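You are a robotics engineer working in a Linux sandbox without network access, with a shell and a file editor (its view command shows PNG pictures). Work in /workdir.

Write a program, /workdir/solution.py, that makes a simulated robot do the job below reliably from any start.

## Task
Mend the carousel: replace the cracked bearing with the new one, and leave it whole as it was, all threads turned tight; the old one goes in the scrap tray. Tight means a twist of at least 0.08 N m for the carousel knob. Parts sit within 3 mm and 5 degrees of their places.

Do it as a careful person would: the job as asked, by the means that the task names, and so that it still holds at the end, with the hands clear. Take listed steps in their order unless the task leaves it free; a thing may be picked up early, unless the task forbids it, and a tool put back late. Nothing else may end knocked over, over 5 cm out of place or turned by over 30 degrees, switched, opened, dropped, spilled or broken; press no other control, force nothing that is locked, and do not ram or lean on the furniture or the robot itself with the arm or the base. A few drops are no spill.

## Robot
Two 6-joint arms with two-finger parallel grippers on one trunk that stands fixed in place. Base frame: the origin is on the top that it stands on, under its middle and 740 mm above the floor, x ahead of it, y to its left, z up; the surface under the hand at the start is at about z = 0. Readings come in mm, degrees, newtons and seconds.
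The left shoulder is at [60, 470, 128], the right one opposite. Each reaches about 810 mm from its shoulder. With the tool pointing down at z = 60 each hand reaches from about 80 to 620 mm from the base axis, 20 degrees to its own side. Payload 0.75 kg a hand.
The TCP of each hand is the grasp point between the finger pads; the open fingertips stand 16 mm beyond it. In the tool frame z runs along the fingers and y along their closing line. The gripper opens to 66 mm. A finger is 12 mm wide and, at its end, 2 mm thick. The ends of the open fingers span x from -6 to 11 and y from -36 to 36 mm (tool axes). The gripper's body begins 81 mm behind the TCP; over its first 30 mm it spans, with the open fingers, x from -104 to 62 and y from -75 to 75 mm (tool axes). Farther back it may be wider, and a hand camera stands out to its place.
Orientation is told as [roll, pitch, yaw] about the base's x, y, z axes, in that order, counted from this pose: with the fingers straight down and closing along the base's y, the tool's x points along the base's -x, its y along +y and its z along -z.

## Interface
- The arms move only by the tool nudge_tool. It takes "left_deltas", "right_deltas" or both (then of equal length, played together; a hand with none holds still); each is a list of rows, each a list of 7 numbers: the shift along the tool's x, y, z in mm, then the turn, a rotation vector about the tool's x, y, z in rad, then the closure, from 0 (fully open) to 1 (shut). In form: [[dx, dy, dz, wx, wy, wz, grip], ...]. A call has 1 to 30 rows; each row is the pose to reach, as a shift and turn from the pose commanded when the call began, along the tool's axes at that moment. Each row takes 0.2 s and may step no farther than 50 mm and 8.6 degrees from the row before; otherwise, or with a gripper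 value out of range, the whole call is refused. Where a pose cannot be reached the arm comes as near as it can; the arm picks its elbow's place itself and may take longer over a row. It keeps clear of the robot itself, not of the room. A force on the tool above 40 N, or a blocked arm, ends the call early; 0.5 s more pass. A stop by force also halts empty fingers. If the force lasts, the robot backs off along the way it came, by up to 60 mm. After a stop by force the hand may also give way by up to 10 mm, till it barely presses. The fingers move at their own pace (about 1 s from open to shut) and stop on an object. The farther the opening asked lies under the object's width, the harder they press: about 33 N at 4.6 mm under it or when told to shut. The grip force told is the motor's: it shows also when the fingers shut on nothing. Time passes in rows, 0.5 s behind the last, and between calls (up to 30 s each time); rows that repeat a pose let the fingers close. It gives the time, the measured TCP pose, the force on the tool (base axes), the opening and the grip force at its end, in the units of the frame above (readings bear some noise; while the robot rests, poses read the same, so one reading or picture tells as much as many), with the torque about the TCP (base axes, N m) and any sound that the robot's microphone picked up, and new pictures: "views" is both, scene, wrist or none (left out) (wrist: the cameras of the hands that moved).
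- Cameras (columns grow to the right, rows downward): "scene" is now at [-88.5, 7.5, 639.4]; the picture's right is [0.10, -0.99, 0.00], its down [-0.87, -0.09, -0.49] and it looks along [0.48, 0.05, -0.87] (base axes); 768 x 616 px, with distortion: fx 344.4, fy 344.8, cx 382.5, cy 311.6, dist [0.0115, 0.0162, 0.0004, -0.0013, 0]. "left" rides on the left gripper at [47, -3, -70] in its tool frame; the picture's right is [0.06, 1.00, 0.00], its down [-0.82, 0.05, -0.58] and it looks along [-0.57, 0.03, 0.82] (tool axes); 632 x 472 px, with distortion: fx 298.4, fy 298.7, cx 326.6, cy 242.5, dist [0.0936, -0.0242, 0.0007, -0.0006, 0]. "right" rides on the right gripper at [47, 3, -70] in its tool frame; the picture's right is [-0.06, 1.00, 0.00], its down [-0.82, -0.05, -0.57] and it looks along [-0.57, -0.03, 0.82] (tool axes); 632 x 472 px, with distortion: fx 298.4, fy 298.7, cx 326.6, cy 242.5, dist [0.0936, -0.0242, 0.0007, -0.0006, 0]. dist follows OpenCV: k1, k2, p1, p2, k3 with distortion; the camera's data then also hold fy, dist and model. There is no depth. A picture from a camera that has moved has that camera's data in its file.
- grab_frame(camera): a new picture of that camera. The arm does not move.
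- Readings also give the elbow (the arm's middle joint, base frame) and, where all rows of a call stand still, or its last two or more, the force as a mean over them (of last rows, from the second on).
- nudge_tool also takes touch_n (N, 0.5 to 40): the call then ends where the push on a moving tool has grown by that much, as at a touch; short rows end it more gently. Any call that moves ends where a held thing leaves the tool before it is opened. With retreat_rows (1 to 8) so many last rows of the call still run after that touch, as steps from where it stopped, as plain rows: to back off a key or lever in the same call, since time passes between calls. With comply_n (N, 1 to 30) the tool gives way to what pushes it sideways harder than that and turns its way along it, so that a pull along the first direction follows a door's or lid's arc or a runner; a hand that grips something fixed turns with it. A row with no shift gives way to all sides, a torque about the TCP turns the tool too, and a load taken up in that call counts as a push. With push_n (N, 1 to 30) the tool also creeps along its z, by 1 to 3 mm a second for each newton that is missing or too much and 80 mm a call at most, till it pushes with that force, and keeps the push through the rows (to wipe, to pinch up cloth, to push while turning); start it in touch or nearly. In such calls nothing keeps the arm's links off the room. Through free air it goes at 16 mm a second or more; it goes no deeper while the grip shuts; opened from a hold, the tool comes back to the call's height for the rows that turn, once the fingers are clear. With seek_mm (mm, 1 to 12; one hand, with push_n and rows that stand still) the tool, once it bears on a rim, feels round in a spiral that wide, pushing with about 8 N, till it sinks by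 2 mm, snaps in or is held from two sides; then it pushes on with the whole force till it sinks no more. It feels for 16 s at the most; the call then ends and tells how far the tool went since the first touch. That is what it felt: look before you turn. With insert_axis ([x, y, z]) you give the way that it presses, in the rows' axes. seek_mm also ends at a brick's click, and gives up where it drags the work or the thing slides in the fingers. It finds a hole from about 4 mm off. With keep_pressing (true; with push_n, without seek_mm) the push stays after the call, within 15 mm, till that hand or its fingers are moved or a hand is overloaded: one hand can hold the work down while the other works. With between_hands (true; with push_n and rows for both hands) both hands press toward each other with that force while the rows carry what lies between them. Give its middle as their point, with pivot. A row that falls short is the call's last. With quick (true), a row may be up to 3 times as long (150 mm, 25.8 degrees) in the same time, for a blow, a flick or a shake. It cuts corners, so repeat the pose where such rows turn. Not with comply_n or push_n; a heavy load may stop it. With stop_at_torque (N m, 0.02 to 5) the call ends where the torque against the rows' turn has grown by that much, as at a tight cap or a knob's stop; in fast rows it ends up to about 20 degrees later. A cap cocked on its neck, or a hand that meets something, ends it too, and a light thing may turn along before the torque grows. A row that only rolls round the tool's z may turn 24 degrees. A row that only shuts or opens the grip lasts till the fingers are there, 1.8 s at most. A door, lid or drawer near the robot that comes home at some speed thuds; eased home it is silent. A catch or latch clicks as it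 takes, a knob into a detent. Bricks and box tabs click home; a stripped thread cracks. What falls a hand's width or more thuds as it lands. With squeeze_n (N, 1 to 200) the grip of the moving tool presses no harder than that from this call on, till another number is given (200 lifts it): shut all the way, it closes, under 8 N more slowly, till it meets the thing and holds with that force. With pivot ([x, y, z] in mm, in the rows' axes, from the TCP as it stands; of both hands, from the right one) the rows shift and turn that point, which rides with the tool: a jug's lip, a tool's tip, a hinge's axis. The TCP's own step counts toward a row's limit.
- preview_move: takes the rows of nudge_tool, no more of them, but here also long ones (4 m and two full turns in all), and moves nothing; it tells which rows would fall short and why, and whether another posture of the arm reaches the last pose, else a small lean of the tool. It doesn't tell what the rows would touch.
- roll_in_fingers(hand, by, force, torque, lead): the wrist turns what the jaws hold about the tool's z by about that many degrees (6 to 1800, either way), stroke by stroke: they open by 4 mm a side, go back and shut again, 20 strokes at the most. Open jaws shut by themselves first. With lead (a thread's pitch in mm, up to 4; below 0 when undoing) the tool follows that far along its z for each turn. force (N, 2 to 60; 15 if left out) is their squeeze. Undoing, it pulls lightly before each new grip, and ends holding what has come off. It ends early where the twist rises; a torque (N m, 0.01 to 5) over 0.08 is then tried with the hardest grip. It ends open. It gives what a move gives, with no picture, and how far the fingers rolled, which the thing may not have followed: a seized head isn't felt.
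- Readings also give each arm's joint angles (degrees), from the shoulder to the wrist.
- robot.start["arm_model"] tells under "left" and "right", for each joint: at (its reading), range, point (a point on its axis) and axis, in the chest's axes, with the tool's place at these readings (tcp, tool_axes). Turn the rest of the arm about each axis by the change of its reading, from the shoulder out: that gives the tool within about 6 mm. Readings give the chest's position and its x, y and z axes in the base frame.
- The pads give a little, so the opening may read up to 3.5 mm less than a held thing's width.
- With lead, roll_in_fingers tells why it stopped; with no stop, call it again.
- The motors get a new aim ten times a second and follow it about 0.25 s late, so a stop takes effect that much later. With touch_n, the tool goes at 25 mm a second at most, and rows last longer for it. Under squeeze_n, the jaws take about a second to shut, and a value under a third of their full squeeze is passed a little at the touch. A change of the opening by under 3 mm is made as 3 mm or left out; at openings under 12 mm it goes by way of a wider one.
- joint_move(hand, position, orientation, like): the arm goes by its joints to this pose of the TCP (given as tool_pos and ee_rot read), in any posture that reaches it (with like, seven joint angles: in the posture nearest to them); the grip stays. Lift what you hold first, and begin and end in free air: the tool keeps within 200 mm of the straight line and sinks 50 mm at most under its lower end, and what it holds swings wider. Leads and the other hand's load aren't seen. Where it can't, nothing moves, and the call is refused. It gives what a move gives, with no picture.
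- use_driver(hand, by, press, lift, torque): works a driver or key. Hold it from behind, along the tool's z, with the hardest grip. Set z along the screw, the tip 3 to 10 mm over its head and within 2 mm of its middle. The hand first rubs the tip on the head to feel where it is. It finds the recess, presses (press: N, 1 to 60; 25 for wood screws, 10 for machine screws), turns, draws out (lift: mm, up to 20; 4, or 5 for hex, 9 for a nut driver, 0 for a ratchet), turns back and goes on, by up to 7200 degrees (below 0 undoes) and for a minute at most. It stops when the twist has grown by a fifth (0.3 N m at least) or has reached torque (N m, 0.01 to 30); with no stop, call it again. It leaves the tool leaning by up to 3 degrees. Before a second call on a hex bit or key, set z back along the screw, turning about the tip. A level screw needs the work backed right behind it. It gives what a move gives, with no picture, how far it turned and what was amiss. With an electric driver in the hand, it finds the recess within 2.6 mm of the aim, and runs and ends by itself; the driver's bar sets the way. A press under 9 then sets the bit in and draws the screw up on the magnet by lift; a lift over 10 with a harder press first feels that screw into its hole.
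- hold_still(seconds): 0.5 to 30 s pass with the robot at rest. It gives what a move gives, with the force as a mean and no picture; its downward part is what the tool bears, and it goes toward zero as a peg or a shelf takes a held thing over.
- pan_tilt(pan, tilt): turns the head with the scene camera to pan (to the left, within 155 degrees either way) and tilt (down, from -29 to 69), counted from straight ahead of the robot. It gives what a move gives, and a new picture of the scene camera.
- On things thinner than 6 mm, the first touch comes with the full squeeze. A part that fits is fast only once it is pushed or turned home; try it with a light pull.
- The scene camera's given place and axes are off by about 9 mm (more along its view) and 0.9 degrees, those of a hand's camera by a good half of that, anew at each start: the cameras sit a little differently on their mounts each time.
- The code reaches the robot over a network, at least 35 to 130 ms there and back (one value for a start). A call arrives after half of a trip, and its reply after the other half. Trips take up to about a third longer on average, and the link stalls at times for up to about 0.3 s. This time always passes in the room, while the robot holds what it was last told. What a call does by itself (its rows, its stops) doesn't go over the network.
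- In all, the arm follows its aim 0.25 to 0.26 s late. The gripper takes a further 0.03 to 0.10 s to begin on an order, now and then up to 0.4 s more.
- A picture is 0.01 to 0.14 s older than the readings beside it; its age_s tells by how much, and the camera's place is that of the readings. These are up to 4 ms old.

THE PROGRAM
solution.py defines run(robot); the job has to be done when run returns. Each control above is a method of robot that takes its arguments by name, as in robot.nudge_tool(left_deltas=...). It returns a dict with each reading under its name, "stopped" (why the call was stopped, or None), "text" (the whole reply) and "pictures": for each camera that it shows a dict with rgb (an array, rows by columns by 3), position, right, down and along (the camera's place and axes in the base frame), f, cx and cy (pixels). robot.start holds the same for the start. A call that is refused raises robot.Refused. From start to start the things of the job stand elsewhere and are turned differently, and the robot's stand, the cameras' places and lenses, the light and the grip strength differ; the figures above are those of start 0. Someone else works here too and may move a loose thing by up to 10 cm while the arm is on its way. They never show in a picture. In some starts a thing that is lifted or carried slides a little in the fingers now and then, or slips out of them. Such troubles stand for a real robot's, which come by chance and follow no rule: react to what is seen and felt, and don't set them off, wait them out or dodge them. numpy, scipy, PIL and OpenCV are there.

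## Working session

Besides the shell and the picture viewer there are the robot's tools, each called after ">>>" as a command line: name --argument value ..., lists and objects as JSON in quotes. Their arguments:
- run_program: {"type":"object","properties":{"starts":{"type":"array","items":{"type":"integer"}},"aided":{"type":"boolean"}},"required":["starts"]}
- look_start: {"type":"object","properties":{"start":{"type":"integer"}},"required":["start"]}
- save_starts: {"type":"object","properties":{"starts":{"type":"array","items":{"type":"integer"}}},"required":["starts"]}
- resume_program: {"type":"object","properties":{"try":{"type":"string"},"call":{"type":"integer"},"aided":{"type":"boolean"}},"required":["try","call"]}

Start 0 reads:
t: 0.0
left_tool_pos: [310.4, 281.4, 343.8]
left_ee_rot: [0.7, 0.9, -0.1]
left_ft_force: [0.1, -0.8, -0.5]
left_ft_torque: [-0.03, 0.02, -0.02]
left_gripper_width: 65.9
left_grasp_force: 0.0
left_joint angles: [37.0, -3.8, 0.0, 71.9, 0.0, 113.1, 36.8]
left_elbow: [91.0, 445.8, 430.7]
right_tool_pos: [279.9, -67.1, 274.5]
right_ee_rot: [-1.1, 0.6, 0.5]
right_ft_force: [-0.2, -0.5, -0.4]
right_ft_torque: [0.03, -0.01, 0.0]
right_gripper_width: 65.9
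right_grasp_force: 0.0
right_joint angles: [61.4, 24.8, 0.0, 46.0, 0.1, 110.5, 60.8]
right_elbow: [146.0, -311.8, 375.2]
chest position: [0.1, -0.2, 128.0]
chest axes: [[1.0, 0.0004, 0.0], [-0.0004, 1.0, 0.0], [0.0, 0.0, 1.0]]
head pan, tilt: [6.0, 60.8]
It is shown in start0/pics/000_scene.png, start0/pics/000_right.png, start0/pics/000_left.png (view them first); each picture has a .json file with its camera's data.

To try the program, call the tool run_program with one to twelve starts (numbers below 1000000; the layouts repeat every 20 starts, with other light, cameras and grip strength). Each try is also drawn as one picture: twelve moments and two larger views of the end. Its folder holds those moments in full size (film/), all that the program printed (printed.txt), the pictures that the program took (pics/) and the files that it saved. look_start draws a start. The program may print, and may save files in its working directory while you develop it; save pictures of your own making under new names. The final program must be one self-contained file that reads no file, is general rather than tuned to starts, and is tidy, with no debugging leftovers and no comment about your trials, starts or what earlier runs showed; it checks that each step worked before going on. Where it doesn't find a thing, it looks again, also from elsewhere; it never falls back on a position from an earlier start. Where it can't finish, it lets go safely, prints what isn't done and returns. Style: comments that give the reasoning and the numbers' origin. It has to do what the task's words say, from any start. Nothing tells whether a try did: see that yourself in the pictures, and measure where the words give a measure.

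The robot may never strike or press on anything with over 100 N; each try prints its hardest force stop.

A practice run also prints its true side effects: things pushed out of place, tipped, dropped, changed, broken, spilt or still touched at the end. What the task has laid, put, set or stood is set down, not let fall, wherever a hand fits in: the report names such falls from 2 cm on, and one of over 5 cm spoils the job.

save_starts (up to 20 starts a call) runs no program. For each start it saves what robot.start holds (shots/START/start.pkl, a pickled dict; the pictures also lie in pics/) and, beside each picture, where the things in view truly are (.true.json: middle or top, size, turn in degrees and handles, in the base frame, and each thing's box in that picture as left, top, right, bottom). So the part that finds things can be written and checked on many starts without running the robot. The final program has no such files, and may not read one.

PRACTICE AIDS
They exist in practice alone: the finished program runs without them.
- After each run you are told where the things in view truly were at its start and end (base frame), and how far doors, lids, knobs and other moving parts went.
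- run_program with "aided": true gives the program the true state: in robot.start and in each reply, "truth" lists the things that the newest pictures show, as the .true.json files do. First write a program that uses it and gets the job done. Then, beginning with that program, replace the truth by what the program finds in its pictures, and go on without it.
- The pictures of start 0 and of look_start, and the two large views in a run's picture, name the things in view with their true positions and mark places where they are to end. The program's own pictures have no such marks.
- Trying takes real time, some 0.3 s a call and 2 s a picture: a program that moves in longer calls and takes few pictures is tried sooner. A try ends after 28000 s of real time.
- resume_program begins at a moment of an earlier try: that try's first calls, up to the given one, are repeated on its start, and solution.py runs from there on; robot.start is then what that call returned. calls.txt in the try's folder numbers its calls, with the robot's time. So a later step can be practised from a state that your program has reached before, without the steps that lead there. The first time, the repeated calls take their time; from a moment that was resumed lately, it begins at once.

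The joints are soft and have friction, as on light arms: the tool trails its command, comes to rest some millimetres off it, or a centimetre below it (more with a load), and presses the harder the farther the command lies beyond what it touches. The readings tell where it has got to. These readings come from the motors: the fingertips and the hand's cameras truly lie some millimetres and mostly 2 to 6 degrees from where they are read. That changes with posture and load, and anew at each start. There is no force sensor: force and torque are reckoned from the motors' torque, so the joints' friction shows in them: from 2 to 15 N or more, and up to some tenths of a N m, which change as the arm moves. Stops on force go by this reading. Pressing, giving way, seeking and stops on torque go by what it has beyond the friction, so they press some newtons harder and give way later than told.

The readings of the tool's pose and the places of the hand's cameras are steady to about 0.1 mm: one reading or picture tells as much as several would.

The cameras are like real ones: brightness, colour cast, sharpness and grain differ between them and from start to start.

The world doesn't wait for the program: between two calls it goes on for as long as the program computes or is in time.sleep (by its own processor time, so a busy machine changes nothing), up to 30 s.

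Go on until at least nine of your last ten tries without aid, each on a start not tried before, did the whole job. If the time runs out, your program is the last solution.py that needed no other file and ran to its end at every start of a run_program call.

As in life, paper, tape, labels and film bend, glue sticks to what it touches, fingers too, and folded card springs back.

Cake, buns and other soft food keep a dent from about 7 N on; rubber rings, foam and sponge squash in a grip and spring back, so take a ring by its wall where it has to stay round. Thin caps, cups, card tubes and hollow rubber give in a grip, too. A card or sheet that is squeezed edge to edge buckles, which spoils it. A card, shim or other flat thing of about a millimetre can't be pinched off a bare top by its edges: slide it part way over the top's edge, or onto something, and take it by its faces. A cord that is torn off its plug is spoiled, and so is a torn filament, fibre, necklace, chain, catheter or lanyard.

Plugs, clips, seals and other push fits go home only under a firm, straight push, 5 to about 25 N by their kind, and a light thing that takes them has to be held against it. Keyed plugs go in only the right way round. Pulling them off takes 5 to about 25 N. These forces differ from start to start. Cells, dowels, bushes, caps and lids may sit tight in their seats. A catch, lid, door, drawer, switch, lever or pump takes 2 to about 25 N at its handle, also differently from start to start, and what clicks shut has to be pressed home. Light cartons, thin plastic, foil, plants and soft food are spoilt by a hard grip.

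```bash
cd /workdir; ls -laR . | head -50; cat start0/pics/*.json; nproc; free -g; python3 -V
```

```text
.:
total 16
drwxr-xr-x  4 agent agent 4096 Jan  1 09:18 .
drwxr-xr-x 22 root  root  4096 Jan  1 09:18 ..
drwxr-xr-x  2 agent agent 4096 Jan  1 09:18 pics
drwxr-xr-x  3 agent agent 4096 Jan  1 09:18 start0

./pics:
total 8
drwxr-xr-x 2 agent agent 4096 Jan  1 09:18 .
drwxr-xr-x 4 agent agent 4096 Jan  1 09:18 ..

./start0:
total 12
drwxr-xr-x 3 agent agent 4096 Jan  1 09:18 .
drwxr-xr-x 4 agent agent 4096 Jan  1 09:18 ..
drwxr-xr-x 2 agent agent 4096 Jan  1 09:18 pics

./start0/pics:
total 1476
drwxr-xr-x 2 agent agent   4096 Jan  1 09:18 .
drwxr-xr-x 3 agent agent   4096 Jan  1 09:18 ..
-rw-r--r-- 1 agent agent    274 Jan  1  1970 000_left.json
-rw-r--r-- 1 agent agent 455497 Jan  1  1970 000_left.png
-rw-r--r-- 1 agent agent    274 Jan  1  1970 000_right.json
-rw-r--r-- 1 agent agent 447344 Jan  1  1970 000_right.png
-rw-r--r-- 1 agent agent    271 Jan  1  1970 000_scene.json
-rw-r--r-- 1 agent agent 579641 Jan  1  1970 000_scene.png
{"position": [264.0, 277.6, 413.7], "right": [-0.0578, 0.9983, 0.0126], "down": [0.8252, 0.0407, 0.5633], "along": [0.5618, 0.0429, -0.8261], "f": 298.4, "cx": 326.6, "cy": 242.5, "fy": 298.7, "dist": [0.0936, -0.0242, 0.0007, -0.0006, 0], "model": "radial", "age_s": 0.016}{"position": [233.9, -63.9, 344.4], "right": [0.0509, 0.9985, -0.019], "down": [0.823, -0.0312, 0.5672], "along": [0.5658, -0.0445, -0.8233], "f": 298.4, "cx": 326.6, "cy": 242.5, "fy": 298.7, "dist": [0.0936, -0.0242, 0.0007, -0.0006, 0], "model": "radial", "age_s": 0.047}{"position": [-88.5, 7.5, 639.4], "right": [0.1044, -0.9945, 0.0], "down": [-0.8684, -0.0912, -0.4874], "along": [0.4848, 0.0509, -0.8732], "f": 344.4, "cx": 382.5, "cy": 311.6, "fy": 344.8, "dist":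 [0.0115, 0.0162, 0.0004, -0.0013, 0], "model": "radial", "age_s": 0.034}2
               total        used        free      shared  buff/cache   available
Mem:               3           0           3           0           0           3
Swap:              0           0           0
Python 3.13.15
```

View /workdir/start0/pics/000_scene.png

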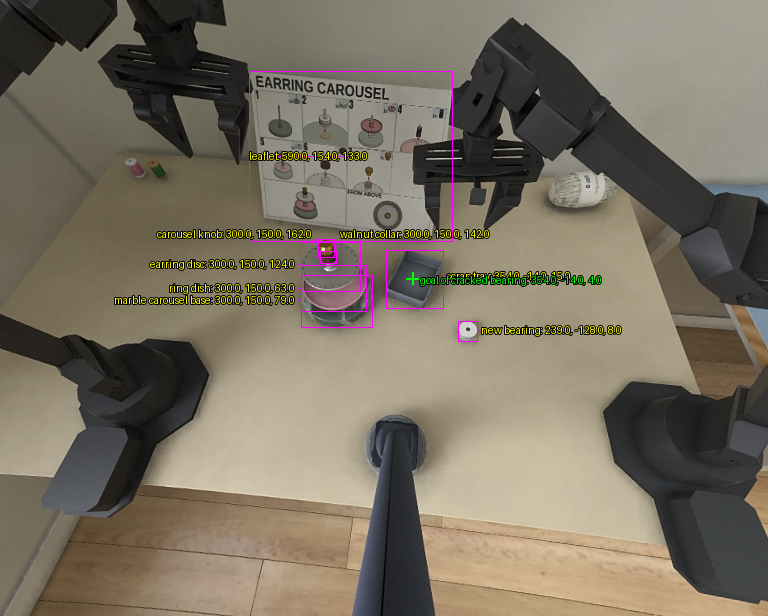

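View /workdir/start0/pics/000_right.png

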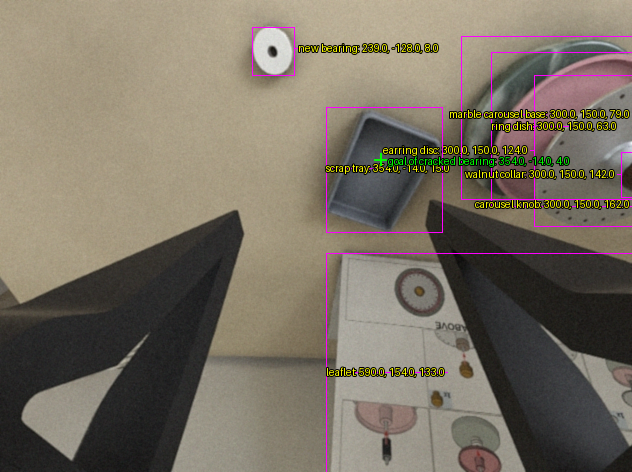

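View /workdir/start0/pics/000_left.png

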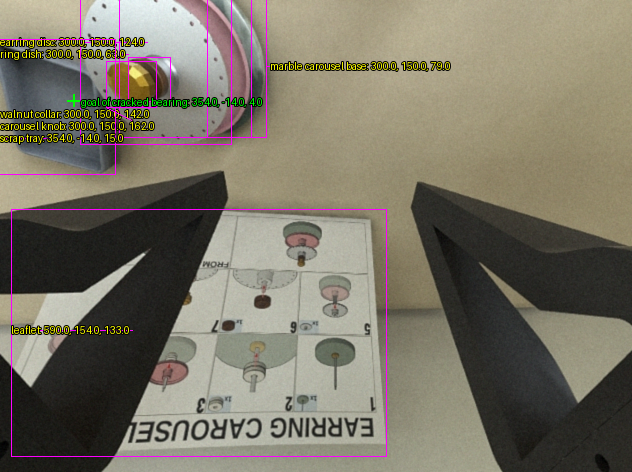

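>>> save_starts --starts '[0,1,2,3,4,5,6,7,8,9,10,11,12,13,14,15,16,17,18,19]'

```text
shots/0: start.pkl, pics/000_scene.true.json, pics/000_right.true.json, pics/000_left.true.json
shots/1: start.pkl, pics/000_scene.true.json, pics/000_right.true.json, pics/000_left.true.json
shots/2: start.pkl, pics/000_scene.true.json, pics/000_right.true.json, pics/000_left.true.json
shots/3: start.pkl, pics/000_scene.true.json, pics/000_right.true.json, pics/000_left.true.json
shots/4: start.pkl, pics/000_scene.true.json, pics/000_right.true.json, pics/000_left.true.json
shots/5: start.pkl, pics/000_scene.true.json, pics/000_right.true.json, pics/000_left.true.json
shots/6: start.pkl, pics/000_scene.true.json, pics/000_right.true.json, pics/000_left.true.json
shots/7: start.pkl, pics/000_scene.true.json, pics/000_right.true.json, pics/000_left.true.json
shots/8: start.pkl, pics/000_scene.true.json, pics/000_right.true.json, pics/000_left.true.json
shots/9: start.pkl, pics/000_scene.true.json, pics/000_right.true.json, pics/000_left.true.json
shots/10: start.pkl, pics/000_scene.true.json, pics/000_right.true.json, pics/000_left.true.json
shots/11: start.pkl, pics/000_scene.true.json, pics/000_right.true.json, pics/000_left.true.json
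shots/12: start.pkl, pics/000_scene.true.json, pics/000_right.true.json, pics/000_left.true.json
shots/13: start.pkl, pics/000_scene.true.json, pics/000_right.true.json, pics/000_left.true.json
shots/14: start.pkl, pics/000_scene.true.json, pics/000_right.true.json, pics/000_left.true.json
shots/15: start.pkl, pics/000_scene.true.json, pics/000_right.true.json, pics/000_left.true.json
shots/16: start.pkl, pics/000_scene.true.json, pics/000_right.true.json, pics/000_left.true.json
shots/17: start.pkl, pics/000_scene.true.json, pics/000_right.true.json, pics/000_left.true.json
shots/18: start.pkl, pics/000_scene.true.json, pics/000_right.true.json, pics/000_left.true.json
shots/19: start.pkl, pics/000_scene.true.json, pics/000_right.true.json, pics/000_left.true.json
```

```bash
cd /workdir; ls shots/0 shots/0/pics; cat shots/0/pics/000_scene.true.json; echo; python3 -c "
import pickle
s=pickle.load(open('shots/0/start.pkl','rb'))
for k,v in s.items():
    if k=='pictures':
        for c,p in v.items(): print(c,{a:(b if a!='rgb' else b.shape) for a,b in p.items()})
    else: print(k,repr(v))
"; pip list 2>/dev/null
```

```text
shots/0:
pics
start.pkl

shots/0/pics:
000_left.json
000_left.png
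000_left.true.json
000_right.json
000_right.png
000_right.true.json
000_scene.json
000_scene.png
000_scene.true.json
{"time_s": 0.0, "things": [{"name": "new bearing", "centre": [239.0, -128.0, 8.0], "size": [36.0, 36.0, 16.0], "yaw": -87.0, "tilt": 0, "foot_top_z": [0.0, 16.0], "box": [458, 321, 477, 341]}, {"name": "ring dish", "centre": [300.0, 150.0, 63.0], "size": [130.0, 130.0, 30.0], "yaw": -90.0, "tilt": 0, "foot_top_z": [48.0, 78.0], "box": [301, 265, 366, 311]}, {"name": "earring disc", "centre": [300.0, 150.0, 124.0], "size": [113.0, 113.0, 24.0], "yaw": -90.0, "tilt": 0, "foot_top_z": [112.0, 136.0], "box": [301, 242, 360, 291]}, {"name": "walnut collar", "centre": [300.0, 150.0, 142.0], "size": [28.0, 28.0, 12.0], "yaw": -90.0, "tilt": 0, "foot_top_z": [136.0, 148.0], "box": [320, 251, 336, 263]}, {"name": "carousel knob", "centre": [300.0, 150.0, 162.0], "size": [27.0, 27.0, 26.0], "yaw": -90.0, "tilt": 0, "foot_top_z": [149.0, 175.0], "box": [318, 239, 334, 257]}, {"name": "scrap", "top": [354.0, -14.0, 4.0], "size": [112.0, 82.0], "yaw": 162.0}, {"name": "scrap tray", "centre": [354.0, -14.0, 15.0], "size": [120.0, 90.0, 30.0], "yaw": 162.0, "tilt": 0, "foot_top_z": [0.0, 30.0], "box": [386, 250, 443, 308]}, {"name": "marble carousel base", "centre": [300.0, 150.0, 79.0], "size": [150.0, 150.0, 158.0], "yaw": -90.0, "tilt": 0, "foot_top_z": [0.0, 158.0], "box": [301, 275, 372, 327]}, {"name": "leaflet", "centre": [590.0, 154.0, 133.0], "size": [420.0, 193.0, 265.0], "yaw": -95.0, "tilt": 0, "foot_top_z": [0.0, 265.0], "box": [249, 71, 452, 241]}]}
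stopped None
text 't: 0.0\nleft_tool_pos: [310.4, 281.4, 343.8]\nleft_ee_rot: [0.7, 0.9, -0.1]\nleft_ft_force: [0.1, -0.8, -0.5]\nleft_ft_torque: [-0.03, 0.02, -0.02]\nleft_gripper_width: 65.9\nleft_grasp_force: 0.0\nleft_joint angles: [37.0, -3.8, 0.0, 71.9, 0.0, 113.1, 36.8]\nleft_elbow: [91.0, 445.8, 430.7]\nright_tool_pos: [279.9, -67.1, 274.5]\nright_ee_rot: [-1.1, 0.6, 0.5]\nright_ft_force: [-0.2, -0.5, -0.4]\nright_ft_torque: [0.03, -0.01, 0.0]\nright_gripper_width: 65.9\nright_grasp_force: 0.0\nright_joint angles: [61.4, 24.8, 0.0, 46.0, 0.1, 110.5, 60.8]\nright_elbow: [146.0, -311.8, 375.2]\nchest position: [0.1, -0.2, 128.0]\nchest axes: [[1.0, 0.0004, 0.0], [-0.0004, 1.0, 0.0], [0.0, 0.0, 1.0]]\nhead pan, tilt: [6.0, 60.8]'
t 0.0
left_tool_pos [310.4, 281.4, 343.8]
left_ee_rot [0.7, 0.9, -0.1]
left_ft_force [0.1, -0.8, -0.5]
left_ft_torque [-0.03, 0.02, -0.02]
left_gripper_width 65.9
left_grasp_force 0.0
left_joint angles [37.0, -3.8, 0.0, 71.9, 0.0, 113.1, 36.8]
left_elbow [91.0, 445.8, 430.7]
right_tool_pos [279.9, -67.1, 274.5]
right_ee_rot [-1.1, 0.6, 0.5]
right_ft_force [-0.2, -0.5, -0.4]
right_ft_torque [0.03, -0.01, 0.0]
right_gripper_width 65.9
right_grasp_force 0.0
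right_joint angles [61.4, 24.8, 0.0, 46.0, 0.1, 110.5, 60.8]
right_elbow [146.0, -311.8, 375.2]
chest position [0.1, -0.2, 128.0]
chest axes [[1.0, 0.0004, 0.0], [-0.0004, 1.0, 0.0], [0.0, 0.0, 1.0]]
head pan, tilt [6.0, 60.8]
scene {'position': array([-88.5,   7.5, 639.4]), 'right': array([ 0.1044, -0.9945,  0.    ]), 'down': array([-0.8684, -0.0912, -0.4874]), 'along': array([ 0.4848,  0.0509, -0.8732]), 'f': 344.4, 'cx': 382.5, 'cy': 311.6, 'fy': 344.8, 'dist': array([ 0.0115,  0.0162,  0.0004, -0.0013,  0.    ]), 'model': 'radial', 'age_s': 0.034, 'rgb': (616, 768, 3)}
right {'position': array([233.9, -63.9, 344.4]), 'right': array([ 0.0509,  0.9985, -0.019 ]), 'down': array([ 0.823 , -0.0312,  0.5672]), 'along': array([ 0.5658, -0.0445, -0.8233]), 'f': 298.4, 'cx': 326.6, 'cy': 242.5, 'fy': 298.7, 'dist': array([ 0.0936, -0.0242,  0.0007, -0.0006,  0.    ]), 'model': 'radial', 'age_s': 0.047, 'rgb': (472, 632, 3)}
left {'position': array([264. , 277.6, 413.7]), 'right': array([-0.0578,  0.9983,  0.0126]), 'down': array([0.8252, 0.0407, 0.5633]), 'along': array([ 0.5618,  0.0429, -0.8261]), 'f': 298.4, 'cx': 326.6, 'cy': 242.5, 'fy': 298.7, 'dist': array([ 0.0936, -0.0242,  0.0007, -0.0006,  0.    ]), 'model': 'radial', 'age_s': 0.016, 'rgb': (472, 632, 3)}
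arm_model {'left': {'at': [37.02, -3.84, 0.0, 71.88, 0.01, 113.11, 36.84], 'range': [[-175.0, 175.0], [-104.0, 70.0], [0.0, 0.0], [2.0, 178.0], [-175.0, 175.0], [-105.0, 126.0], [-175.0, 175.0]], 'point': [[60.0, 470.0, -48.0], [60.0, 470.0, 0.0], [60.0, 470.0, 0.0], [91.4, 446.3, 303.3], [239.5, 334.6, 378.1], [313.6, 278.8, 415.5], [311.9, 280.1, 310.8]], 'axis': [[0.0, 0.0, -1.0], [0.602, 0.7985, 0.0], [0.0, 0.0, 0.0], [0.602, 0.7985, 0.0], [-0.7406, 0.5584, -0.3739], [0.6021, 0.7984, -0.0002], [0.0161, -0.0119, 0.9998]], 'slides': [False, False, False, False, False, False, False], 'tcp': [310.4, 281.2, 215.8], 'tool_axes': [[-0.9999, 0.0023, 0.0153], [0.0025, 0.9999, 0.0119], [-0.0153, 0.0119, -0.9998]]}, 'right': {'at': [61.36, 24.8, 0.0, 45.98, 0.08, 110.46, 60.85], 'range': [[-175.0, 175.0], [-104.0, 70.0], [0.0, 0.0], [2.0, 178.0], [-175.0, 175.0], [-105.0, 126.0], [-175.0, 175.0]], 'point': [[60.0, -470.0, -48.0], [60.0, -470.0, 0.0], [60.0, -470.0, 0.0], [146.2, -312.1, 247.4], [236.8, -146.3, 313.2], [282.0, -63.5, 346.1], [280.8, -65.4, 241.4]], 'axis': [[0.0, 0.0, 1.0], [-0.8776, 0.4793, 0.0], [0.0, 0.0, 0.0], [-0.8776, 0.4793, 0.0], [0.4526, 0.8288, 0.3291], [-0.8779, 0.4789, 0.0013], [-0.0116, -0.0185, -0.9998]], 'slides': [False, False, False, False, False, False, False], 'tcp': [279.8, -67.2, 146.4], 'tool_axes': [[-0.9999, -0.0085, 0.011], [-0.0087, 0.9998, -0.0184], [-0.0108, -0.0185, -0.9998]]}}
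```

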